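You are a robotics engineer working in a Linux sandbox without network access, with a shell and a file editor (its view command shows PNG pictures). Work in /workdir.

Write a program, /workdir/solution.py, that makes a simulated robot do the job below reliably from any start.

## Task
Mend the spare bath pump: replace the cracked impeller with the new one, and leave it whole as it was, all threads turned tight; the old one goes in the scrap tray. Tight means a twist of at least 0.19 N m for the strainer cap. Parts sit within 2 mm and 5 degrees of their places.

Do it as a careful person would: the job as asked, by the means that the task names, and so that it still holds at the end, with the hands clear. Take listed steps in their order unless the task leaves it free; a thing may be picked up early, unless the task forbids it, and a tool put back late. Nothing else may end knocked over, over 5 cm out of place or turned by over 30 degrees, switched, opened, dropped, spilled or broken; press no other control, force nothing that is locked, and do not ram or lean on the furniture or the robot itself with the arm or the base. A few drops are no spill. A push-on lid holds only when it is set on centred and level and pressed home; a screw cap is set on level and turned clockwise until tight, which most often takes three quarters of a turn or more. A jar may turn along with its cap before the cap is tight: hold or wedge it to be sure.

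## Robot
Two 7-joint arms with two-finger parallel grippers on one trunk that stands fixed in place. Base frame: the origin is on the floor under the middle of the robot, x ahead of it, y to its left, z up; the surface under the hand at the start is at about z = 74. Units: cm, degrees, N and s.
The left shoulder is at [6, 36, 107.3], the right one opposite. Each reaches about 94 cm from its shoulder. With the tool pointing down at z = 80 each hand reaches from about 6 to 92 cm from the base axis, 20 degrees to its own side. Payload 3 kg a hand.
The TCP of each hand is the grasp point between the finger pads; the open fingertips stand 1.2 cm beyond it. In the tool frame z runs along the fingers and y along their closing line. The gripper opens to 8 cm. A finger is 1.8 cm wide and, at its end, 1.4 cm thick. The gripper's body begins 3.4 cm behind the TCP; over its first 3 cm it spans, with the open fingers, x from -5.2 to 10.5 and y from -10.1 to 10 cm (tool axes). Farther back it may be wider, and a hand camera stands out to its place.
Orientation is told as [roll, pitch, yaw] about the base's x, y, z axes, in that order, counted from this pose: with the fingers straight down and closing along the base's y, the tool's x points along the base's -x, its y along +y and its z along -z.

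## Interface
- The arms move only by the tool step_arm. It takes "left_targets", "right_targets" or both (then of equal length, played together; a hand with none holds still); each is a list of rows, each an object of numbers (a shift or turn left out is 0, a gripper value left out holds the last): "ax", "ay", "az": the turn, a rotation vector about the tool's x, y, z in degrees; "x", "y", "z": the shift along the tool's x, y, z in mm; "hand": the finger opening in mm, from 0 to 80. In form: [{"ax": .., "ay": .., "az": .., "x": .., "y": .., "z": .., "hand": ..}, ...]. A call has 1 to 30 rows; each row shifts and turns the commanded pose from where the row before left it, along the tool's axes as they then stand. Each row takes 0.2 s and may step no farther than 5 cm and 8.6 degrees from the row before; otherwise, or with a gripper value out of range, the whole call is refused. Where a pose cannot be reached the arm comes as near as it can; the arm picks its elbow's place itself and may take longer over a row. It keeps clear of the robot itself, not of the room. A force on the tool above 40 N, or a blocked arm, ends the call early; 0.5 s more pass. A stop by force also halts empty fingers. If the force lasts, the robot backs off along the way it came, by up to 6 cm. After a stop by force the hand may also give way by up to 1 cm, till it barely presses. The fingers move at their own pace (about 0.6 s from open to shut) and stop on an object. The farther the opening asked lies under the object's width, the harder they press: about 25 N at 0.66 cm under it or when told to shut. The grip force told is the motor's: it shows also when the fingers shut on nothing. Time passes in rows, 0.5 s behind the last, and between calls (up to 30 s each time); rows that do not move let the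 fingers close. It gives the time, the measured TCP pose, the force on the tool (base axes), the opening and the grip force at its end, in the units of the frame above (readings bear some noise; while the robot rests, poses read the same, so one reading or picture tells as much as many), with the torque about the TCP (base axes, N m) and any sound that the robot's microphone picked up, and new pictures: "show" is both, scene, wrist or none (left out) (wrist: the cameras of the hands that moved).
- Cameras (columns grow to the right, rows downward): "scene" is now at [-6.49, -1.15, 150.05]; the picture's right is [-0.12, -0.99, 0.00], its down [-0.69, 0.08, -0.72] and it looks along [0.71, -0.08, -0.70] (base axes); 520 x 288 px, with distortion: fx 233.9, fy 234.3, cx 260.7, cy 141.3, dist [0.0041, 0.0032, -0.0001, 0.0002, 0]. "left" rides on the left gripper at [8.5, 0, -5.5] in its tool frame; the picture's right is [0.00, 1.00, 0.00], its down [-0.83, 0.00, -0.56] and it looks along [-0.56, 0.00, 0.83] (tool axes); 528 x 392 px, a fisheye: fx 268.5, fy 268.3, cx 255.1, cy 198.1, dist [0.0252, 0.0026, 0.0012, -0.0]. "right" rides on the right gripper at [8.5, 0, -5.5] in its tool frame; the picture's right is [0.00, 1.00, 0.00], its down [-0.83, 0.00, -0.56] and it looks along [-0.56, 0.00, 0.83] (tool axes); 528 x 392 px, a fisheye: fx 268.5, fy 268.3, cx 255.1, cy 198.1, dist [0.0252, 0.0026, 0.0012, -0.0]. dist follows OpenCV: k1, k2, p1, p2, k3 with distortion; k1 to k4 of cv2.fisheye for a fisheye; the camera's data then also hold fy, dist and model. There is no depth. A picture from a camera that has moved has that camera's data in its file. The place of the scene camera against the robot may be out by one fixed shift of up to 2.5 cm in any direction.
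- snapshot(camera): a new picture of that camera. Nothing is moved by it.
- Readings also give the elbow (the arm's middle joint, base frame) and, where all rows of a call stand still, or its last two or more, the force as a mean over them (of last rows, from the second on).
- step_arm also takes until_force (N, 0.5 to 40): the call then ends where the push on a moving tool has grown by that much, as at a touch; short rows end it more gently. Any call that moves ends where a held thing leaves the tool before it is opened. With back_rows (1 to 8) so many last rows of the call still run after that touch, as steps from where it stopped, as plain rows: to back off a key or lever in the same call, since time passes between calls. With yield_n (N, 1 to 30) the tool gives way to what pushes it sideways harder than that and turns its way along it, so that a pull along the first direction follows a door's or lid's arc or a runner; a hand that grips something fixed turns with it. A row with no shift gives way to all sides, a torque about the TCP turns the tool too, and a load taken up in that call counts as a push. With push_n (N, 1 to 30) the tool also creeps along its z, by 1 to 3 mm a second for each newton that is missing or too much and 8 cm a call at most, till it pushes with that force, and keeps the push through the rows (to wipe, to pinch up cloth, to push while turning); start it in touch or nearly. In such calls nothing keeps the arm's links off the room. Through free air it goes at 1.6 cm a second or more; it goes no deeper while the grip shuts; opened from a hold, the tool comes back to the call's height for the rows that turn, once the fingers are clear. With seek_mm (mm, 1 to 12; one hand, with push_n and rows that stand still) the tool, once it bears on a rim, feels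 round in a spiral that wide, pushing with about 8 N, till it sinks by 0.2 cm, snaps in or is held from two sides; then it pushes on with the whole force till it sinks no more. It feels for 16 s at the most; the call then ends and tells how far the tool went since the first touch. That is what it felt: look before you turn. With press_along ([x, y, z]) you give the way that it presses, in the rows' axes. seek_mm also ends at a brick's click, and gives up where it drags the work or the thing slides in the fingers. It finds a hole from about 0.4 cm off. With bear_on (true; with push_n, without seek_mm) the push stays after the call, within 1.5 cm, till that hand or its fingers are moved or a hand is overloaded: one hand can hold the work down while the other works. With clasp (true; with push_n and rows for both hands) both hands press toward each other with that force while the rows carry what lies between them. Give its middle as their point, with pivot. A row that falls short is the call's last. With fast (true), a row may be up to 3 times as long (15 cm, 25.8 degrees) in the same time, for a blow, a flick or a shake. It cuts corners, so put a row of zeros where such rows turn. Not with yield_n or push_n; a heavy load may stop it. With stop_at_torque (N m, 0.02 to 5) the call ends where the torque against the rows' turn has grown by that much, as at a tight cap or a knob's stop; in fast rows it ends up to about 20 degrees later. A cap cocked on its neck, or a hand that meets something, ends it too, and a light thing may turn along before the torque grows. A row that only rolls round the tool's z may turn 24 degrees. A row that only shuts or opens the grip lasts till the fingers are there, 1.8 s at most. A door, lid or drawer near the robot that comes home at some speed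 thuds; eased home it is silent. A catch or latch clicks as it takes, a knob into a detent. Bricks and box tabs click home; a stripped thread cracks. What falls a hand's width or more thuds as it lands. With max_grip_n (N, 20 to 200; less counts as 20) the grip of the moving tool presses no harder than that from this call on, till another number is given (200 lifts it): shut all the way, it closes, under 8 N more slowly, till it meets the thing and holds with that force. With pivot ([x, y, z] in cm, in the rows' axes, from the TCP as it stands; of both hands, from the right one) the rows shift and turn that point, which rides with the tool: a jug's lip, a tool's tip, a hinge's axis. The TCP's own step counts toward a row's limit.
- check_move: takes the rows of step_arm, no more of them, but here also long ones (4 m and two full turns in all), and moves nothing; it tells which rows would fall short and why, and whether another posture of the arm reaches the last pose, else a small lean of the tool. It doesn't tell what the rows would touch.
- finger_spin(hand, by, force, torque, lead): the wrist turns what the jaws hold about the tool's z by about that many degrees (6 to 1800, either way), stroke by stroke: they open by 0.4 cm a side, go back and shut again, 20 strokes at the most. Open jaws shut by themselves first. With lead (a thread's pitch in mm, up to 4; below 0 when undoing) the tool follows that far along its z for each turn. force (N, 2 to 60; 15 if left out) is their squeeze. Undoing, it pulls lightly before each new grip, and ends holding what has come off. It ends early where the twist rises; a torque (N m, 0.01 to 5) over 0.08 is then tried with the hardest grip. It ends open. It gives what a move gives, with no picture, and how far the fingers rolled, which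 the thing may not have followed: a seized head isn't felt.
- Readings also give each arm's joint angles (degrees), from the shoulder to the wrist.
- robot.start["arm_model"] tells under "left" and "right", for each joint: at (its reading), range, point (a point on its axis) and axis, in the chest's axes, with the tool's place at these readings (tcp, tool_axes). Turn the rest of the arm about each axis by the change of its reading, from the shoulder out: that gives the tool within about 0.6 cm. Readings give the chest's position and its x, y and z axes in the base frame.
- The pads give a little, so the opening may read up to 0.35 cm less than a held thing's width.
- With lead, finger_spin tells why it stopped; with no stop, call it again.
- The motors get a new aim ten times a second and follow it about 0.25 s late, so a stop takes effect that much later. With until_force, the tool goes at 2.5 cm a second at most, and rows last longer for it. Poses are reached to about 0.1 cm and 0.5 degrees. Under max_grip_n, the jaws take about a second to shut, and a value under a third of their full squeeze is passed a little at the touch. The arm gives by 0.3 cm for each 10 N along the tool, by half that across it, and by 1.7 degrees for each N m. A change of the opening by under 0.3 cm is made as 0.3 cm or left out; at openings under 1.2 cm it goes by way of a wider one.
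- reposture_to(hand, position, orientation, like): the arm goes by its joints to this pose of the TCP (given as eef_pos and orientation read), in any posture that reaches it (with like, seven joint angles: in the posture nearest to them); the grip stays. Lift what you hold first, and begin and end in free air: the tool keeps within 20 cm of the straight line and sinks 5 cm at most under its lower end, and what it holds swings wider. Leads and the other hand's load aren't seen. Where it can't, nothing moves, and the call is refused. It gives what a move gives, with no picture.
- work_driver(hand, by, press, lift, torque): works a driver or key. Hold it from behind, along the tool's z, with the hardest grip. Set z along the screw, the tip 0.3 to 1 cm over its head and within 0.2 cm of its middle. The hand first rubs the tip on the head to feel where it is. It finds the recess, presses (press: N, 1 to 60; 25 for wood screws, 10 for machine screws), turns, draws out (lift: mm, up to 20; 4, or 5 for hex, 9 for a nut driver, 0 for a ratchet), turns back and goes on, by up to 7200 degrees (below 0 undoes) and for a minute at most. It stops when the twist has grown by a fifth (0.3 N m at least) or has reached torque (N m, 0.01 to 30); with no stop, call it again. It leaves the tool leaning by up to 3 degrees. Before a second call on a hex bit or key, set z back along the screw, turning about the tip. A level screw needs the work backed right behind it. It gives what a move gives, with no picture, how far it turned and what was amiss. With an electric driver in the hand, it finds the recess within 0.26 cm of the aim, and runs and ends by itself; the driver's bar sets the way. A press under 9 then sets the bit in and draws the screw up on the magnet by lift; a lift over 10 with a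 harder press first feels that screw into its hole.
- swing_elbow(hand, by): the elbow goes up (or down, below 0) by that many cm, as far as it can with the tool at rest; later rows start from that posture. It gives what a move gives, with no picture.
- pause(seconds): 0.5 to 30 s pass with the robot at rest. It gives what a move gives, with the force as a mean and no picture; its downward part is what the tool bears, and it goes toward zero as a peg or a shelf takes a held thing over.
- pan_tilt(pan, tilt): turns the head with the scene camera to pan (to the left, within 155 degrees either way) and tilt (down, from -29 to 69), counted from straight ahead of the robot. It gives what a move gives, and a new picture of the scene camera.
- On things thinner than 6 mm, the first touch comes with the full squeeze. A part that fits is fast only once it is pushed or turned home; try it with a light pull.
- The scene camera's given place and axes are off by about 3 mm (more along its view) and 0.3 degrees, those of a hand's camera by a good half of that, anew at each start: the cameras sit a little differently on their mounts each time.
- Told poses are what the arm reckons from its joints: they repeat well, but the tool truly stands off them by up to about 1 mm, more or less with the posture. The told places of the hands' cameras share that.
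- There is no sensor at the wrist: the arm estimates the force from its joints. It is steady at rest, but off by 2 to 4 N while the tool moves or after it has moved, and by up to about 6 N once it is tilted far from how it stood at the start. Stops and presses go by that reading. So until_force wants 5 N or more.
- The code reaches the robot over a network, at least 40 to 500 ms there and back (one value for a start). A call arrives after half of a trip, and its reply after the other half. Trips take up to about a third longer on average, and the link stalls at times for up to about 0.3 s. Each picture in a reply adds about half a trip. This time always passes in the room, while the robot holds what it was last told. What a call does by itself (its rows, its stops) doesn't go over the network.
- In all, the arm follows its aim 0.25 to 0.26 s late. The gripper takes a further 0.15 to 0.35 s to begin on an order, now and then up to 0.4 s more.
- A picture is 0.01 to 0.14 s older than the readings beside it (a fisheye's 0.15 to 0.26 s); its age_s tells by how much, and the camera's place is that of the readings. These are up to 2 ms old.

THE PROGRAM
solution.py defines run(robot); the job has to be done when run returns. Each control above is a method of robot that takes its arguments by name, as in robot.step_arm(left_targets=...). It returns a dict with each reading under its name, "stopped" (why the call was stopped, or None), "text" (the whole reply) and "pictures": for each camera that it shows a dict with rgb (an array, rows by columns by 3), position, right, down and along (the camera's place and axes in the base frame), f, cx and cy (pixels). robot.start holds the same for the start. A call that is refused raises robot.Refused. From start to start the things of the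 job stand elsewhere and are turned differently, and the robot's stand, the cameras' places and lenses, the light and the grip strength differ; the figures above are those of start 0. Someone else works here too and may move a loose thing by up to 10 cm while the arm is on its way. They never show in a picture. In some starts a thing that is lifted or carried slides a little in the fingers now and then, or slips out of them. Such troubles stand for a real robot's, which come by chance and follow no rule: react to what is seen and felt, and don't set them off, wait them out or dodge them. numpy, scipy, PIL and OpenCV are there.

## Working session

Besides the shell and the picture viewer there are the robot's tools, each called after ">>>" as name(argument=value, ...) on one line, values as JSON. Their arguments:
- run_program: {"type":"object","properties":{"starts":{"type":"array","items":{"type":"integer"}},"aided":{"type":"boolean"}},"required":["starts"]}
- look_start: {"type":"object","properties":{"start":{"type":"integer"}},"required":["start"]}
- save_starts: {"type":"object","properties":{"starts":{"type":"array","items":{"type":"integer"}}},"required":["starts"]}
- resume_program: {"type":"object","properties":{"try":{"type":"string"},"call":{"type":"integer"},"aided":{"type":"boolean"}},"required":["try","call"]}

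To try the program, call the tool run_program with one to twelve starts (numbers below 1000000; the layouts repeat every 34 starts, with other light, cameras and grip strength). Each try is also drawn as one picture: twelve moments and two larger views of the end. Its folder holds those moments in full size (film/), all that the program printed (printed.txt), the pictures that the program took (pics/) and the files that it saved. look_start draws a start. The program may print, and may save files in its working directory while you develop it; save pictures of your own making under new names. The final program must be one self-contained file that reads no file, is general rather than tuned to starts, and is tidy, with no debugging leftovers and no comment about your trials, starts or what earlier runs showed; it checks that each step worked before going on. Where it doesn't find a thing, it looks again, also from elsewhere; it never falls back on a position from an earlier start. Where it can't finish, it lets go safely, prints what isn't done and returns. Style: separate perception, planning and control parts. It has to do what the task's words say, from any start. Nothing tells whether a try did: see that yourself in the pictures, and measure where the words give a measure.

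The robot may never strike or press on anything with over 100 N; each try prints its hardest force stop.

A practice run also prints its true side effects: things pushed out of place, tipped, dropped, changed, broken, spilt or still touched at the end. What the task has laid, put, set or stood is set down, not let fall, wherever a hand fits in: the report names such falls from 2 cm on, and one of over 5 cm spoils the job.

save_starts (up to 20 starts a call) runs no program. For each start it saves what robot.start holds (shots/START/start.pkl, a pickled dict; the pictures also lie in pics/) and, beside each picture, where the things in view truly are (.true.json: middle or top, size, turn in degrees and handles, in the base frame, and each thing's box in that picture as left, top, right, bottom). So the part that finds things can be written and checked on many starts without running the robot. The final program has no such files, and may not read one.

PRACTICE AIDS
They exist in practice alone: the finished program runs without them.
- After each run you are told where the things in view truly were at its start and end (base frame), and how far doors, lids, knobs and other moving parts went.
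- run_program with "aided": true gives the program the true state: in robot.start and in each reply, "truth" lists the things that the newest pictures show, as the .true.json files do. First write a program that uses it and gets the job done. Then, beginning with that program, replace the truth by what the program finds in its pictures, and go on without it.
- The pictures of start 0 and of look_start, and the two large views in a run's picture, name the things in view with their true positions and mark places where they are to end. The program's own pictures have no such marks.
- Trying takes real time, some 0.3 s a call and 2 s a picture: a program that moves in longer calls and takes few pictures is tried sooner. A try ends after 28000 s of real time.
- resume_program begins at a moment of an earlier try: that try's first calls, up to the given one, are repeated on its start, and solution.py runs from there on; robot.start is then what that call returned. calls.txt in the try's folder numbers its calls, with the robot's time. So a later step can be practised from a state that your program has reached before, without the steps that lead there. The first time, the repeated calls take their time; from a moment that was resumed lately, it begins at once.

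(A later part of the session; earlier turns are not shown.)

```bash
cd /workdir && ls && wc -l src/*.py && cat mk.sh mall.sh && (bash mall.sh 2>&1 | tail -45)
```

```text
d1.py
d2.py
dev.py
e1.py
e10.py
e11.py
e12.py
e13.py
e14.py
e15.py
e16.py
e17.py
e18.py
e19.py
e2.py
e3.py
e4.py
e5.py
e6.py
e7.py
e8.py
e9.py
ed.py
geo.py
kin0.py
layouts.py
lg.sh
lib0.py
mall.sh
mk.sh
mkx.sh
mock.py
mont.py
p1.py
p2.py
p3.py
pics
pl1.py
pl2.py
runs
shots
solution.py
src
src_v1
src_v2
src_v3
start0
tab.py
view
vv.py
  175 src/a_base.py
  348 src/b_see.py
  492 src/c_plan.py
  856 src/d_ctl.py
   24 src/x_drop.py
   16 src/x_tip.py
   86 src/z_dev.py
 1997 total
#!/bin/bash
cd /workdir
if [ "$1" = final ]; then cat src/[a-d]_*.py > solution.py; else cat src/[a-d]_*.py src/z_dev.py > solution.py; fi
python3 -c "import solution" && wc -l solution.py
export OMP_NUM_THREADS=1; (python3 mock.py $(seq 0 2 33) > /tmp/m1.txt 2>&1 &  python3 mock.py $(seq 1 2 33) > /tmp/m2.txt 2>&1; wait); cat /tmp/m1.txt /tmp/m2.txt | cut -c1-200
0 ok gap (0.7, 'close_pump/screw_on/grip_cap:') dq 15 calls 392 rows 1434 cpu 12 route (0.6, 3)/2 home 0.0 0 tray 0.2
2 ok gap (1.2, 'close_pump/screw_on/grip_cap:') dq 12 calls 386 rows 1439 cpu 15 route (0.3, 3)/1 home 0.0 0 tray 0.0
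4 ok gap (1.2, 'close_pump/screw_on/grip_cap:') dq 14 calls 384 rows 1446 cpu 11 route (0.3, 2)/1 home 0.0 -0 tray 0.0
6 ok gap (0.9, 'close_pump/screw_on/grip_cap:') dq 15 calls 409 rows 1518 cpu 15 route (0.7, 2)/2 home 0.0 0 tray 0.1
8 ok gap (0.7, 'close_pump/screw_on/grip_cap:') dq 15 calls 390 rows 1431 cpu 13 route (0.3, 3)/1 home 0.0 0 tray 0.0
10 ok gap (0.6, 'take_apart/unscrew/grip_cap/travel:') dq 13 calls 405 rows 1529 cpu 10 route (0.7, 2)/2 home 0.0 0 tray 0.0
12 ok gap (0.9, 'close_pump/screw_on/grip_cap:') dq 13 calls 404 rows 1528 cpu 16 route (0.2, 3)/1 home 0.0 0 tray 0.0
14 ok gap (0.9, 'close_pump/screw_on/grip_cap:') dq 13 calls 385 rows 1459 cpu 10 route (0.3, 2)/1 home 0.0 0 tray 0.0
16 ok gap (0.9, 'close_pump/screw_on/grip_cap:') dq 13 calls 392 rows 1411 cpu 12 route (0.5, 3)/2 home 0.0 0 tray 0.0
18 ok gap (0.6, 'take_apart/unscrew/grip_cap/travel:') dq 12 calls 386 rows 1445 cpu 13 route (0.3, 2)/1 home 0.0 0 tray 0.0
20 ok gap (0.8, 'close_pump/screw_on/grip_cap:') dq 18 calls 390 rows 1426 cpu 17 route (0.5, 3)/2 home 0.0 0 tray 0.0
22 ok gap (1.2, 'close_pump/screw_on/grip_cap:') dq 12 calls 408 rows 1502 cpu 10 route (0.1, 3)/1 home 0.0 0 tray 0.0
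24 ok gap (0.7, 'close_pump/screw_on/grip_cap:') dq 18 calls 398 rows 1492 cpu 14 route (1.1, 4)/3 home 0.0 0 tray 0.1
26 ok gap (0.8, 'close_pump:') dq 14 calls 392 rows 1395 cpu 11 route (0.5, 3)/2 home 0.0 0 tray 0.0
28 ok gap (0.8, 'close_pump/screw_on/grip_cap:') dq 14 calls 407 rows 1556 cpu 11 route (0.5, 2)/2 home 0.0 0 tray 0.0
30 ok gap (0.9, 'close_pump/screw_on/grip_cap:') dq 10 calls 394 rows 1471 cpu 14 route (0.8, 2)/2 home 0.0 0 tray 0.0
32 ok gap (0.6, 'take_apart/unscrew/grip_cap/travel:') dq 15 calls 411 rows 1544 cpu 16 route (0.2, 3)/2 home 0.0 -0 tray 0.0
1 ok gap (0.6, 'take_apart/unscrew/grip_cap/travel:') dq 12 calls 409 rows 1525 cpu 11 route (0.5, 2)/3 home 0.0 0 tray 0.0
3 ok gap (0.9, 'close_pump/screw_on/grip_cap:') dq 15 calls 384 rows 1471 cpu 11 route (0.3, 2)/1 home 0.0 0 tray 0.0
5 ok gap (0.6, 'take_apart/unscrew/grip_cap/travel:') dq 10 calls 405 rows 1496 cpu 11 route (0.3, 3)/2 home 0.0 0 tray 0.0
7 ok gap (0.9, 'close_pump/screw_on/grip_cap:') dq 12 calls 396 rows 1443 cpu 13 route (0.6, 3)/2 home 0.0 0 tray 0.0
9 ok gap (1.2, 'close_pump/screw_on/grip_cap:') dq 16 calls 380 rows 1384 cpu 12 route (0.2, 2)/1 home 0.0 0 tray 0.0
11 ok gap (0.8, 'close_pump/screw_on/grip_cap:') dq 19 calls 411 rows 1482 cpu 12 route (0.8, 2)/3 home 0.0 0 tray 0.0
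13 ok gap (0.6, 'take_apart/unscrew/grip_cap/travel:') dq 16 calls 394 rows 1444 cpu 14 route (0.9, 4)/2 home 0.0 0 tray 0.0
15 ok gap (1.2, 'close_pump/screw_on/grip_cap:') dq 10 calls 370 rows 1362 cpu 9 route (0.2, 2)/1 home 0.0 0 tray 0.0
17 ok gap (0.8, 'close_pump/screw_on/grip_cap:') dq 15 calls 392 rows 1453 cpu 14 route (0.5, 3)/2 home 0.0 0 tray 0.0
19 ok gap (0.7, 'close_pump/screw_on/grip_cap:') dq 16 calls 392 rows 1429 cpu 16 route (0.7, 3)/2 home 0.0 0 tray 0.0
21 ok gap (0.6, 'take_apart/unscrew/grip_cap/travel:') dq 16 calls 404 rows 1514 cpu 10 route (0.3, 3)/1 home 0.0 0 tray 0.0
23 ok gap (0.9, 'close_pump/screw_on/grip_cap:') dq 9 calls 388 rows 1421 cpu 12 route (0.8, 2)/2 home 0.0 0 tray 0.0
25 ok gap (0.8, 'close_pump/put_in/insert:str') dq 16 calls 386 rows 1415 cpu 16 route (0.5, 3)/2 home 0.0 0 tray 0.0
27 ok gap (0.9, 'close_pump/screw_on/grip_cap:') dq 19 calls 390 rows 1418 cpu 14 route (0.6, 3)/2 home 0.0 0 tray 0.0
29 ok gap (0.6, 'take_apart/unscrew/grip_cap/travel:') dq 9 calls 409 rows 1493 cpu 13 route (0.4, 2)/2 home 0.0 0 tray 0.0
31 ok gap (0.6, 'take_apart/unscrew/grip_cap/travel:') dq 12 calls 388 rows 1413 cpu 10 route (0.3, 2)/2 home 0.0 0 tray 0.1
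33 ok gap (0.9, 'close_pump/screw_on/grip_cap:') dq 13 calls 356 rows 1323 cpu 10 route (0.4, 3)/2 home 0.0 0 tray 0.0
```

```bash
cd /workdir && cat src/a_base.py
```

```text
"""Replace the cracked impeller of the spare bath pump.

The pump is stood on a free spot where one hand can hold its body from the side. The other hand unscrews the
strainer cap, lays out filter, cover and old impeller, fits the new impeller, builds the pump up again and turns
the cap tight. The old impeller then goes into the scrap tray and the pump back to where it stood.

Units are cm, degrees and N, in the base frame. A tool pose is [x, y, z, azimuth, lean]: the hand leans from the
vertical by `lean` toward `azimuth`, camera uppermost, and its fingers close level.
"""
import math
from contextlib import suppress
from dataclasses import dataclass, field, replace

import cv2
import numpy as np
from scipy.sparse.csgraph import dijkstra
from scipy.spatial import ConvexHull
from scipy.spatial.transform import Rotation


# ======================================================================================================
# The things of the job, and geometry
# ======================================================================================================

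TABLE = 74.0
TRAVEL = 112.0
UP = np.array([0.0, 0.0, 1.0])
SIDE = {"left": 1, "right": -1}
OTHER = {"left": "right", "right": "left"}
CAMERA_IN_TOOL = np.array([8.5, 0.0, -5.5])

WORK_LEAN = 32.0
LEAN_LIMITS = (-28.0, 48.0)     # as far as the hand can lean with its fingers down on the table
LOWEST_GRASP = 1.7
HOLD_LEAN = 82.5
HOLD_HEIGHT = TABLE + 5.4
STROKE = 60.0
HOVER = 5.5
CARRY = 3.0
SAG = 2.0     # a carried part may slide down that far in the fingers
PITCH = 0.3
THREAD_LENGTH = 0.8
TIGHT = 0.4

DISH_SIZE = (13.0, 10.0)
DISH_FLOOR = TABLE + 0.4
DISH_RIM = TABLE + 1.6
LEAFLET_WIDTH = 42.0
LEAFLET_PROFILE = ((0.0, 0.0), (13.0, 26.5), (16.0, 26.5), (19.3, 0.0))
CLOTHES_HEIGHT = 12.0
NECK_HEIGHT = TABLE + 8.2
BARB_REACH = 4.9
BARB_HEIGHT = TABLE + 6.0


@dataclass(frozen=True)
class Part:
    name: str
    radius: float
    height: float
    seat: float       # height of its foot when it lies in the pump; for the cap, on top of the thread
    grasp: float      # the grasp point, above its foot
    width: float      # what the jaws read when they hold it
    opening: float    # what the jaws open to around it
    drums: tuple = ()     # (bottom, top, radius) of the cylinders that it is made of, the widest first
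    side_tilt: float = 90.0     # the tilt at which it lies on its side

    def waist(self):
        return sum(self.drums[0][:2]) / 2

    def waist_height(self, tilt):
        """How high the middle of its widest drum is while it rests on the table at a tilt."""
        sine, cosine = math.sin(math.radians(tilt)), math.cos(math.radians(tilt))
        return max(radius * sine - (end - self.waist()) * cosine for *ends, radius in self.drums for end in ends)

    def by_waist(self, tilt):
        """The part as the hand takes it across its waist when it lies at a tilt."""
        radius = math.hypot(self.radius, self.height - self.waist())
        grasp = max(self.waist_height(tilt), LOWEST_GRASP)
        return replace(self, radius=radius, height=grasp + radius, grasp=grasp, width=2.0 * self.radius - 0.2,
                       opening=min(2.0 * self.radius + 2.4, 8.0))


PUMP = Part("pump", 2.85, 11.6, TABLE, 10.3, 5.6, 8.0)
CAP = Part("strainer cap", 2.85, 4.6, TABLE + 7.8, 3.3, 5.6, 7.4, ((0.0, 4.6, 2.85),))
FILTER = Part("filter", 2.25, 2.6, TABLE + 8.5, 1.85, 4.45, 6.8, ((0.0, 2.6, 2.25),))
COVER = Part("cover", 2.35, 2.6, TABLE + 7.6, 2.55, 2.53, 4.8,
             ((0.6, 0.9, 2.35), (0.0, 0.6, 1.85), (0.9, 2.6, 1.27)), 122.0)
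OLD = Part("cracked impeller", 1.7, 3.0, TABLE + 6.6, 3.25, 1.1, 3.5,
           ((0.0, 0.6, 1.7), (0.6, 1.1, 1.4), (1.1, 3.0, 0.56)), 115.0)
NEW = replace(OLD, name="new impeller")


class Trouble(Exception):
    """A step did not work out."""


class NoWay(Trouble):
    """There is no safe way to do a move, so it was not begun."""


def wrap(angle):
    return (angle + 180.0) % 360.0 - 180.0


def heading(angle):
    angle = np.radians(angle)
    return np.stack([np.cos(angle), np.sin(angle)], -1)


def bearing(vector):
    return np.degrees(np.arctan2(vector[..., 1], vector[..., 0]))


def length(vector):
    return np.linalg.norm(vector, axis=-1)


def joined(xy, *columns):
    """Places in the plane with further columns added; everything is broadcast."""
    xy = np.asarray(xy, float)
    return np.stack(np.broadcast_arrays(xy[..., 0], xy[..., 1], *columns), -1)


def at_height(pose, z):
    return joined(pose[..., :2], z, pose[..., 3], pose[..., 4])


def tool_axes(pose):
    """The tool's x, y and z axes as columns."""
    out = joined(heading(pose[..., 3]), 0.0)
    lean = np.radians(pose[..., 4:5])
    x = np.sin(lean) * UP - np.cos(lean) * out
    z = -np.sin(lean) * out - np.cos(lean) * UP
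    return np.stack([x, np.cross(z, x), z], -1)


def rectangle(centre, yaw, size):
    along, across = heading(yaw) * size[0] / 2, heading(yaw + 90) * size[1] / 2
    return np.array([centre + i * along + j * across for i, j in ((1, 1), (-1, 1), (-1, -1), (1, -1))])


def circle(centre, radius, count=16):
    return np.asarray(centre) + radius * heading(np.arange(count) * 360.0 / count)


def lattice(xs, ys):
    return np.stack(np.meshgrid(xs, ys, indexing="ij"), -1)


def lies_in(place, dish, margin=0.0):
    return dish is not None and all(abs((place - dish[0]) @ heading(dish[1] + turn)) < size / 2 - margin
                                    for turn, size in zip((0, 90), DISH_SIZE))


@dataclass
class Layout:
    """Where things stand: each of dish, tray and leaflet as (centre, yaw)."""
    pump: np.ndarray = None
    barb: float = None
    dish: tuple = None
    tray: tuple = None
    leaflet: tuple = None     # the middle of its foot line, and the way it faces
    heaps: list = field(default_factory=list)
    parts: dict = field(default_factory=dict)     # loose parts: (place, height of the surface under them)
    fallen: dict = field(default_factory=dict)    # those not upright: (tilt, the ways in which their top may point)

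    def floor_at(self, place):
        return DISH_FLOOR if lies_in(place, self.dish) or lies_in(place, self.tray) else TABLE

    def support(self, part, place):
        """The height of what a part at a place rests on, which may be another part."""
        tops = [floor + other.height for other, (where, floor) in self.parts.items()
                if other is not part and length(where - place) < other.radius - 0.3]
        return max([self.floor_at(place), *tops])
```

```bash
cd /workdir && cat src/c_plan.py
```

```text
# ======================================================================================================
# Planning
# ======================================================================================================

BEVELS = np.array([(x, y, z) for x in (-1, 0, 1) for y in (-1, 0, 1) for z in (0, 1) if x or y or z], float)
BEVELS /= length(BEVELS)[:, None]


class Solid:
    """The convex hull of some points. Heights are known better than places: room above its top counts fourfold."""

    def __init__(self, points):
        faces = np.unique(ConvexHull(points).equations[:, :3].round(4), axis=0)
        self.normals = np.vstack([faces, BEVELS]).astype(np.float32)
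        self.offsets = (points @ self.normals.T).max(0).astype(np.float32)
        self.low, self.high = points.min(0), points.max(0)

    def distance(self, points, exact_heights=False):
        result = np.maximum(self.low - points, points - self.high).max(-1)
        near = result < 12.0
        result[near] = (points[near].astype(np.float32) @ self.normals.T - self.offsets).max(-1)
        return np.maximum(result, 4.0 * (points[..., 2] - self.high[2])) if exact_heights else result


class Ball:
    def __init__(self, centre, radius):
        self.centre, self.radius = centre, radius

    def distance(self, points, exact_heights=False):
        return length(points - self.centre) - self.radius


def prism(outline, top):
    return Solid(np.vstack([joined(outline, TABLE - 5.0), joined(outline, top)]))


def part_solid(part, place, floor=TABLE):
    return prism(circle(place, part.radius), floor + part.height)


def loose_solids(layout, without=None):
    return [part_solid(part.by_waist(layout.fallen[part][0]) if part in layout.fallen else part, *where)
            for part, where in layout.parts.items() if part is not without]


def pump_solids(place, barb, top=TABLE + PUMP.height):
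    solids = [prism(circle(place, PUMP.radius), top)]
    if barb is not None:
        tip = place + BARB_REACH * heading(barb + np.array([-8.0, 8.0]))
        solids.append(prism(np.vstack([circle(place, 1.0), tip]), BARB_HEIGHT + 0.7))
    return solids


def dish_solids(dish, hollow):
    outer, inner = (rectangle(*dish, np.array(DISH_SIZE) + change) for change in (0.0, -0.8))
    walls = [np.vstack([outer[[k - 1, k]], inner[[k - 1, k]]]) for k in range(4)]
    return [prism(outline, DISH_RIM) for outline in (walls if hollow else [outer])]


def furniture(layout, aim=None):
    """The things that the job must leave alone. A dish counts as a block, unless the hand's aim lies in it."""
    solids = [solid for dish in (layout.dish, layout.tray) if dish
              for solid in dish_solids(dish, aim is not None and lies_in(aim, dish))]
    if layout.leaflet:
        middle, facing = layout.leaflet
        ends = [middle + side * heading(facing + 90) * LEAFLET_WIDTH / 2 for side in (-1, 1)]
        solids.append(Solid(np.array([joined(end - back * heading(facing), TABLE + height)
                                      for end in ends for back, height in LEAFLET_PROFILE])))
    for outline in layout.heaps:
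        crown = 0.65 * outline + 0.35 * outline.mean(0)
        solids.append(Solid(np.vstack([joined(outline, TABLE), joined(crown, TABLE + CLOTHES_HEIGHT)])))
    return solids


def hand_blocks():
    """Corner points, in the tool frame, of the convex blocks that make up a hand without its fingers."""
    body = [(x, y, z) for x, z in ((-2.2, -3.4), (2.2, -3.4), (3.0, -11.0), (-3.0, -11.0))
            for y in np.linspace(-10.2, 10.2, 9)]
    motor = [(x, y, z) for x in (-5.3, -3.0) for y in (-1.5, 1.5) for z in (-4.6, -7.2, -9.8)]
    camera = [(x, y, z) for x, z in ((7.5, -6.6), (9.6, -5.1), (10.8, -7.0), (8.8, -8.3), (2.8, -9.5))
              for y in (-1.2, 1.2)]
    wrist = [(x, y, z) for x, y in circle((0, 0), 4.6, 8) for z in np.linspace(-11.0, -30.0, 6)]
    plug = [(x, y, z) for x in (-2.5, 4.5) for y in (-9.0, 9.0) for z in (-11.0, -15.5)]
    return [np.array(block) for block in (body, motor, camera, wrist, plug)]


HAND_BLOCKS = hand_blocks()


def hand_points(poses, opening, load=None):
    """Points all over the hand, and over a part that it carries upright."""
    fingers = [(x, side * (opening / 2 + out), z) for x in (-0.9, 0.9) for side in (-1, 1)
               for out, z in ((0.0, 1.2), (1.4, 1.2), (1.6, -1.0), (3.0, -3.4))]
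    points = np.vstack(HAND_BLOCKS + [fingers]) @ np.swapaxes(tool_axes(poses), -1, -2)
    if load:
        rims = np.vstack([joined(circle((0, 0), load.radius), z - load.grasp) for z in (-SAG, load.height)])
        points = np.concatenate([points, np.broadcast_to(rims, poses.shape[:-1] + rims.shape)], -2)
    return poses[..., None, :3] + points


def hand_corners(pose):
    return [pose[:3] + block @ tool_axes(pose).T for block in HAND_BLOCKS]


def hand_solids(pose):
    return [Solid(corners) for corners in hand_corners(pose)]


def gap(points, solids, radii=None):
    """The least distance from each set of points (or of balls) to the solids."""
    result = np.full(points.shape[:-2], 99.0)
    for solid in solids:
        distances = solid.distance(points, True) if radii is None else solid.distance(points) - radii
        result = np.minimum(result, distances.min(-1))
    return result


def floor_gap(places, solids):
    """The room around places on the table."""
    return gap(joined(places, TABLE + 0.5)[..., None, :], solids)


class Kinematics:
    """One arm's joints and the balls that cover its links. Everything works on batches of postures."""

    NEUTRAL = np.array([0.0, 20.0, 0.0, 100.0, 0.0, 60.0, 0.0])

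    def __init__(self, name, start):
        model = start["arm_model"][name]
        chest, chest_axes = np.array(start["chest position"]), np.array(start["chest axes"])
        self.name, self.side = name, SIDE[name]
        self.zero, self.limits = np.array(model["at"]), np.array(model["range"])
        self.points = chest + np.array(model["point"]) @ chest_axes
        self.axes = np.array(model["axis"]) @ chest_axes
        self.axes /= length(self.axes)[:, None]
        self.tcp = chest + np.array(model["tcp"]) @ chest_axes
        self.tool = Rotation.from_matrix((np.array(model["tool_axes"]) @ chest_axes).T).as_matrix()

        shoulder, _, upper, elbow, wrist = self.points[:5]
        forearm = self.axes[4] * np.sign(self.axes[4] @ (wrist - elbow))
        inward = -self.side * self.axes[5]
        balls = [(2, shoulder + share * (upper - shoulder), 6.5) for share in (0.5, 0.8)]
        balls += [(3, elbow + out * self.axes[3], 6.5) for out in (-5, 5)]
        balls += [(4, wrist - back * forearm + out * inward, radius) for back, out, radius in (
            (31, 0, 6), (26, 0, 6), (21, 0, 6), (16, 4, 5), (11, 7, 4), (6, 8, 4), (0, 8, 5), (0, 0, 5.5))]
        self.ball_links = [link for link, _, _ in balls]
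        self.ball_points = [point for _, point, _ in balls]
        self.radii = np.array([radius for _, _, radius in balls])

    def chain(self, joints):
        turn, shift, links = np.eye(3), np.zeros(3), []
        for k, (axis, point) in enumerate(zip(self.axes, self.points)):
            local = Rotation.from_rotvec(np.radians(joints[:, k:k + 1] - self.zero[k]) * axis).as_matrix()
            shift = shift + (turn @ (point - local @ point)[..., None])[..., 0]
            turn = turn @ local
            links.append((turn, shift))
        return links

    def balls(self, joints):
        links = self.chain(joints)
        return np.stack([links[k][0] @ p + links[k][1] for k, p in zip(self.ball_links, self.ball_points)], 1)

    def solve(self, joints, poses, steps):
        """The least change of the joints that brings the tool to the poses, and how far off it stays."""
        goal, weight = tool_axes(poses), 20.0
        for _ in range(steps):
            links = self.chain(joints)
            turn, shift = links[-1]
            tcp = turn @ self.tcp + shift
            twist = Rotation.from_matrix(goal @ np.swapaxes(turn @ self.tool, 1, 2)).as_rotvec()
            error = np.hstack([poses[:, :3] - tcp, weight * twist])
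            jacobian = np.zeros((len(joints), 6, 7))
            for k, (turn, shift) in enumerate(links):
                axis = turn @ self.axes[k]
                jacobian[:, :3, k] = np.cross(axis, tcp - turn @ self.points[k] - shift)
                jacobian[:, 3:, k] = weight * axis
            transposed = np.swapaxes(jacobian, 1, 2)
            step = np.degrees(transposed @ np.linalg.solve(jacobian @ transposed + np.eye(6), error[..., None]))[..., 0]
            step *= np.minimum(1.0, 20.0 / (np.abs(step).max(1, keepdims=True) + 1e-9))
            joints = np.clip(joints + step, *self.limits.T)
        return joints, length(error)

    def postures(self, poses):
        """Elbow-up postures for the poses, and by how many degrees each keeps off joint ends, a stretched elbow
        and a stretched wrist."""
        joints = np.tile(self.NEUTRAL, (len(poses), 1))
        origin = joined((60.0, 36.0 * self.side), 96.0, 0.0, 0.0)
        for share in np.linspace(0.125, 1.0, 8):
            joints, _ = self.solve(joints, origin + share * (poses - origin), 2)
        joints, error = self.solve(joints, poses, 4)
        ends = np.minimum(joints - self.limits[:, 0], self.limits[:, 1] - joints).min(1)
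        return joints, np.where(error < 0.1, np.min([ends - 4.0, joints[:, 3] - 38.0, joints[:, 5] - 2.0], 0), -20.0)

    def solids(self, pose, joints=None):
        """This arm as an obstacle for the other one."""
        joints = self.postures(pose[None])[0] if joints is None else np.array([joints], float)
        return hand_solids(pose) + [Ball(centre, radius) for centre, radius in zip(self.balls(joints)[0], self.radii)]

    def merit(self, poses, opening, solids, load=None):
        """One figure for each pose, in cm of clearance: 3 at best, and below 0 where the pose is of no use."""
        flat = poses.reshape(-1, 5)
        result = np.minimum(gap(hand_points(flat, opening, load), solids), 3.0)
        free = result > 0
        if free.any():
            joints, ease = self.postures(flat[free])
            links = gap(self.balls(joints), solids, self.radii) - 1.0
            result[free] = np.minimum(result[free], np.minimum(links, ease / 5.0))
        return result.reshape(poses.shape[:-1])


def rest_pose(name):
    return joined((52.0, 40.0 * SIDE[name]), TRAVEL, 0.0, 0.0)


def raised(pose, by=HOVER):
    return at_height(pose, pose[..., 2] + by)


def backed_off(pose, by=4.0):
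    return pose + joined(by * heading(pose[..., 3]), 0.0, 0.0, 0.0)


def azimuths(arm, step=15.0):
    return arm.side * np.arange(-195.0, 126.0, step)


def remoteness(arm, places):
    """By how far places lie outside the part of the table where a thing stays within reach if it gets shifted."""
    return np.maximum(length(joined(np.abs(places), TABLE + 2.0) - np.abs(arm.points[0])) - 80.0, 0.0)


def pick_best(options, merits, costs, least=0.2):
    """The option with the best merit for its cost, and that merit; None if there is no usable one."""
    scores = np.where(merits > least, merits - costs, -np.inf)
    if not scores.size or np.isinf(scores.max()):
        return None, 0.0
    index = np.unravel_index(scores.argmax(), scores.shape)
    return options[index], float(merits[index])


def plan_reach(arm, part, place, floor, solids, azimuth_now=None, insistence=0.005):
    """The pose in which an arm best takes or leaves a part that stands at a place."""
    poses = joined(place, floor + part.grasp, azimuths(arm), WORK_LEAN)
    wanted = 90.0 * arm.side if azimuth_now is None else azimuth_now
    merits = arm.merit(np.stack([poses, raised(poses)]), part.opening, solids).min(0)
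    return pick_best(poses, merits, insistence * np.abs(poses[:, 3] - wanted))


def plan_tipping(arm, part, place, floor, tops, solids):
    """How to bring a part nearer to upright: the pose in which to grasp it, with the lean at which to set it down as
    a sixth figure. `tops` are the ways in which its top may be taken to point; an upright part has none."""
    low, high = LEAN_LIMITS
    leans = np.linspace(low, high, 7)
    ways = [(arm.side * (wrap(arm.side * (top + turn) + 40.0) - 40.0), first, last)
            for top in tops for turn, last in ((0.0, low), (180.0, high)) for first in leans]
    ways = ways or [(azimuth, lean, lean) for azimuth in azimuths(arm) for lean in leans]
    options = joined(place, floor + part.grasp, *np.transpose(ways))
    poses = options[:, :5]
    merits = arm.merit(np.stack([poses, raised(poses)]), part.opening, solids).min(0)
    return pick_best(options, np.minimum(merits, 1.5), -0.03 * np.abs(options[:, 5] - options[:, 4]))[0]


def plan_overhead(arm, place, height, solids, azimuth_now):
    """A pose with the camera straight above a place."""
    poses = joined(place, height, azimuths(arm)[:, None], np.array([WORK_LEAN, WORK_LEAN / 2]))
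    poses[..., :3] -= tool_axes(poses) @ CAMERA_IN_TOOL
    costs = 0.005 * np.abs(poses[..., 3] - azimuth_now) + 0.03 * (WORK_LEAN - poses[..., 4])
    return pick_best(poses, arm.merit(poses, 8.0, solids), costs)


def free_places(part, near, solids):
    places = near + offsets(30.0, 2.0).reshape(-1, 2)
    places = places[(np.abs(places[:, 0] - 65.0) < 25.0) & (np.abs(places[:, 1]) < 45.0)]
    return places[floor_gap(places, solids) > part.radius + 2.5]


def spot_poses(arm, part, places, lean):
    return joined(places[:, None], TABLE + part.grasp, arm.side * np.arange(-30.0, 121.0, 30.0), lean)


def pick_spot(arm, poses, merits, near, azimuth, caution=0.25):
    """The best pose for leaving a part, and its merit. `caution` is the merit to give up for each cm too remote."""
    places = poses[..., :2]
    costs = 0.06 * length(places - near) + caution * remoteness(arm, places) + 0.004 * np.abs(poses[..., 3] - azimuth)
    return pick_best(poses, merits, costs, 0.8)


def plan_tipping_spot(arm, part, near, azimuth, lean, solids):
    """Where to set a fallen part down at a lean, if possible with room all round and within reach for another stage."""
    places = free_places(part, near, solids)
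    poses = spot_poses(arm, part, places, lean)
    next_grasps = spot_poses(arm, part, places, sum(LEAN_LIMITS) - lean)
    outlook = np.minimum(0.25 * floor_gap(places, solids)[:, None], arm.merit(next_grasps, part.opening, solids))
    merits = np.minimum(arm.merit(poses, part.opening, solids), np.maximum(outlook, 1.0))
    return pick_spot(arm, poses, merits, near, azimuth)[0]


def plan_spot(arm, part, near, azimuth, solids, keep_free=(), partner=None, merit_alone=0.0, caution=0.25):
    """The pose in which to stand a part on the table, and its merit.

    The part stays out of the way of the hand at the poses `keep_free`. `partner` is another arm, with its
    obstacles, that should reach the spot too: a spot that it does not reach has `merit_alone` at best."""
    places = free_places(part, near, solids)
    for pose in keep_free:
        top = joined(places[:, None] + circle((0, 0), part.radius), TABLE + part.height)
        places = places[(gap(top, hand_solids(pose)) > 1.5) & (length(places - pose[:2]) > part.radius + 5.0)]
    limit = np.full(len(places), 2.2)
    if partner:
        other, obstacles = partner
        sides = other.side * np.array([-180.0, -150.0, 60.0, 90.0, 120.0])
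        reaches = joined(places[:, None], TABLE + part.grasp, sides, WORK_LEAN)
        limit = np.clip(other.merit(reaches, part.opening, obstacles).max(1), merit_alone, limit)
    poses = spot_poses(arm, part, places[limit > 0], WORK_LEAN)
    merits = np.minimum(arm.merit(poses, part.opening, solids), limit[limit > 0, None])
    return pick_spot(arm, poses, merits, near, azimuth, caution)


def plan_transfer(arms, origin, goal, turn, solids):
    """An arm and the pose in which it grasps the pump by the cap to shift it to `goal` and turn it by `turn`."""
    best, best_score = None, -np.inf
    for arm in arms:
        poses = joined(origin, TABLE + PUMP.grasp, azimuths(arm)[:, None], np.array([0.0, 16.0, WORK_LEAN]))
        change = joined(goal - origin, 0.0, turn, 0.0)
        sweep = [poses + share * change for share in np.linspace(0, 1, 6)] + [raised(poses), raised(poses + change)]
        merits = arm.merit(np.stack(sweep), PUMP.opening, solids).min(0)
        pose, merit = pick_best(poses, merits, 0.002 * np.abs(poses[..., 3] + turn / 2), 0.8)
        if pose is not None and merit > best_score:
            best, best_score = (arm.name, pose), merit
    return best


@dataclass
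class Station:
    """Where the pump is worked on, and from which sides."""
    holder: str
    place: np.ndarray
    hold_azimuth: float
    work_azimuth: float
    spots: dict = None

    @property
    def worker(self):
        return OTHER[self.holder]

    def hold_pose(self, place):
        return backed_off(joined(place, HOLD_HEIGHT, self.hold_azimuth, HOLD_LEAN), 0.3)

    def barb_error(self, barb):
        return wrap(self.hold_azimuth + 180.0 - barb)

    def suits(self, place, barb):
        return length(place - self.place) < 1.2 and abs(self.barb_error(barb)) < 30.0


def rank_stations(arms, layout):
    """Usable stations with their scores, best first. The pump must get there in a straight line over bare table."""
    solids = furniture(layout) + loose_solids(layout)
    places = layout.pump + offsets(24.0, 2.0).reshape(-1, 2)
    places = places[(np.abs(places[:, 0] - 64.0) < 18.0) & (np.abs(places[:, 1]) < 22.0)]
    way = layout.pump + np.linspace(0.1, 1.0, 10)[:, None, None] * (places - layout.pump)
    room = floor_gap(way, solids)
    places = places[(room.min(0) > min(4.0, floor_gap(layout.pump[None], solids)[0] - 0.1)) & (room[-1] > 5.0)]
    ranked = []
    for name, holder in arms.items():
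        worker = arms[OTHER[name]]
        holds = joined(places[:, None], HOLD_HEIGHT, holder.side * np.arange(70.0, 121.0, 10.0), HOLD_LEAN)
        holds = holds.reshape(-1, 5)
        hold_merits = holder.merit(np.stack([holds, backed_off(holds, 4.5)]), 8.0, solids).min(0)
        holds, hold_merits = holds[hold_merits > 1.0], hold_merits[hold_merits > 1.0]
        ends = wrap(holds[:, 3:4] + 180.0) + np.array([-15.0, 0.0, 15.0]) + STROKE * np.array([-0.5, 0.5])[:, None, None]
        work_merits = worker.merit(joined(holds[:, None, :2], TABLE + PUMP.grasp, ends, WORK_LEAN), 8.0, solids).min(0)
        for hold, hold_merit, middles, merits in zip(holds, hold_merits, ends.mean(0), work_merits):
            k = np.argmax(merits - np.array([0.1, 0.0, 0.1]))
            station = Station(name, hold[:2], hold[3], middles[k])
            score = (min(hold_merit, merits[k]) - 0.04 * length(station.place - layout.pump)
                     - 0.1 * remoteness(worker, station.place)
                     - 0.003 * abs(station.barb_error(layout.barb)) + 0.8 * station.suits(layout.pump, layout.barb))
            if merits[k] > 1.0:
                ranked.append((score, station))
    return sorted(ranked, key=lambda entry: -entry[0])


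def plan_spots(arms, layout, station, barb):
    """Where the parts are laid out while the pump is held, and the worst merit among those spots.

    The new impeller gets a spot if the worker cannot reach it, the old one if the worker cannot reach the tray."""
    worker, holder = arms[station.worker], arms[station.holder]
    solids = furniture(layout) + pump_solids(station.place, barb)
    holding = holder.solids(station.hold_pose(station.place))
    passed, visits = [], []
    for part, where in ((NEW, layout.parts[NEW]), (OLD, (layout.tray[0], DISH_FLOOR))):
        pose, merit = plan_reach(worker, part, *where, solids + holding)
        if merit < 1.2:
            passed.append(part)
        else:
            visits.append(pose)
    if NEW not in passed:
        solids.append(part_solid(NEW, *layout.parts[NEW]))
    for caution in (0.25, 0.0):
        spots, worst, taken = {}, 3.0, []
        for part in passed + [CAP, FILTER, COVER]:
            pose, merit = plan_spot(worker, part, station.place, station.work_azimuth, solids + taken + holding,
                                    visits + [spots[p] for p in passed if p in spots],
                                    (holder, solids + taken) if part in passed else None, 1.7, caution)
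            if pose is None:
                break
            spots[part], worst = pose, min(worst, merit, 2.0 - 0.1 * remoteness(worker, pose[:2]))
            taken.append(part_solid(part, pose[:2]))
        else:
            return spots, worst
    return None, 0.0


def plan_station(arms, layout):
    """A station with its spots, and the transfer that brings the pump there: (arm, grasp pose, turn) or None."""
    solids = furniture(layout) + loose_solids(layout)
    best, best_score, tried = None, -np.inf, []
    for score, station in rank_stations(arms, layout):
        if score < best_score or len(tried) >= 16:
            break
        if any(station.holder == other.holder and length(station.place - other.place) < 3.0 for other in tried):
            continue
        transfer, turn = None, 0.0
        if not station.suits(layout.pump, layout.barb):
            error = station.barb_error(layout.barb)
            turn = error - np.clip(error, -15.0, 15.0)
            grasp = plan_transfer(arms.values(), layout.pump, station.place, turn, solids)
            if grasp is None:
                continue
            transfer = (*grasp, turn)
        tried.append(station)
        station.spots, merit = plan_spots(arms, layout, station, layout.barb + turn)
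        score -= max(0.0, 1.9 - merit)
        if station.spots and score > best_score:
            best, best_score = (station, transfer), score
    if best is None:
        raise Trouble("there is no room to work on the pump")
    return best


def duration(start, goal):
    """A straight move's length, or its turn, in rows."""
    change = goal - start
    return np.maximum(length(change[..., :3]) / 4.5, length(change[..., 3:]) / 8.0)


def plan_route(arm, start, goal, opening, solids, load=None):
    """Waypoints from one pose to another. Unless the straight line is free, they are sought on a lattice of places,
    heights and turns of the hand, with as much room as can be had."""
    end_merits = arm.merit(np.stack([start, goal]), opening, solids, load)
    rooms = {}

    def room_along(a, b):
        """The least merit between two poses. Close to a cramped start or goal, less room will do."""
        if (*a, *b) not in rooms:
            poses = np.linspace(a, b, 2 + int(2.5 * duration(a, b)))
            merits = arm.merit(poses, opening, solids, load)
            for end, merit in zip((start, goal), end_merits):
                merits[merits > merit - 0.3 + 0.4 * duration(poses, end)] = 3.0
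            rooms[(*a, *b)] = merits.min()
        return rooms[(*a, *b)]

    if room_along(start, goal) > 2.0:
        return [goal]
    middle, rest = (start[:2] + goal[:2]) / 2, rest_pose(arm.name)[:2]
    places = (start[:2], goal[:2], middle, (middle + rest) / 2, rest)
    heights = (start[2], goal[2], *np.arange(TRAVEL, min(start[2], goal[2]) + 1.0, -4.0))
    turns = (start[3:], goal[3:], (start[3], 0.0), (goal[3], 0.0))
    nodes = np.unique([[*place, z, *turn] for place in places for z in heights for turn in turns], axis=0)
    first, last = (duration(nodes, end).argmin() for end in (start, goal))
    kinds_of_change = sum((nodes[:, None, part] != nodes[:, part]).any(-1) for part in (np.s_[:2], np.s_[2:3], np.s_[3:]))
    node_merits = arm.merit(nodes, opening, solids, load)
    for wanted in (2.0, 1.2, 0.4):
        usable = node_merits > np.minimum(wanted, end_merits.min() - 0.3)
        costs = np.where(usable & usable[:, None] & (kinds_of_change == 1), 1.0 + duration(nodes, nodes[:, None]), np.inf)
        while (following := dijkstra(costs, indices=last, return_predecessors=True)[1])[first] >= 0:
            path = [first]
            while path[-1] != last:
                path.append(following[path[-1]])
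            cramped = [(a, b) for a, b in zip(path, path[1:]) if room_along(nodes[a], nodes[b]) < wanted]
            if not cramped:
                waypoints = [start]
                while len(path) > 1:
                    path = path[max(k for k in range(1, len(path))
                                    if room_along(waypoints[-1], nodes[path[k]]) >= wanted):]
                    waypoints.append(nodes[path[0]])
                return waypoints[1:]
            for a, b in cramped:
                costs[a, b] = costs[b, a] = np.inf
    raise NoWay(f"the {arm.name} arm finds no free way")
```

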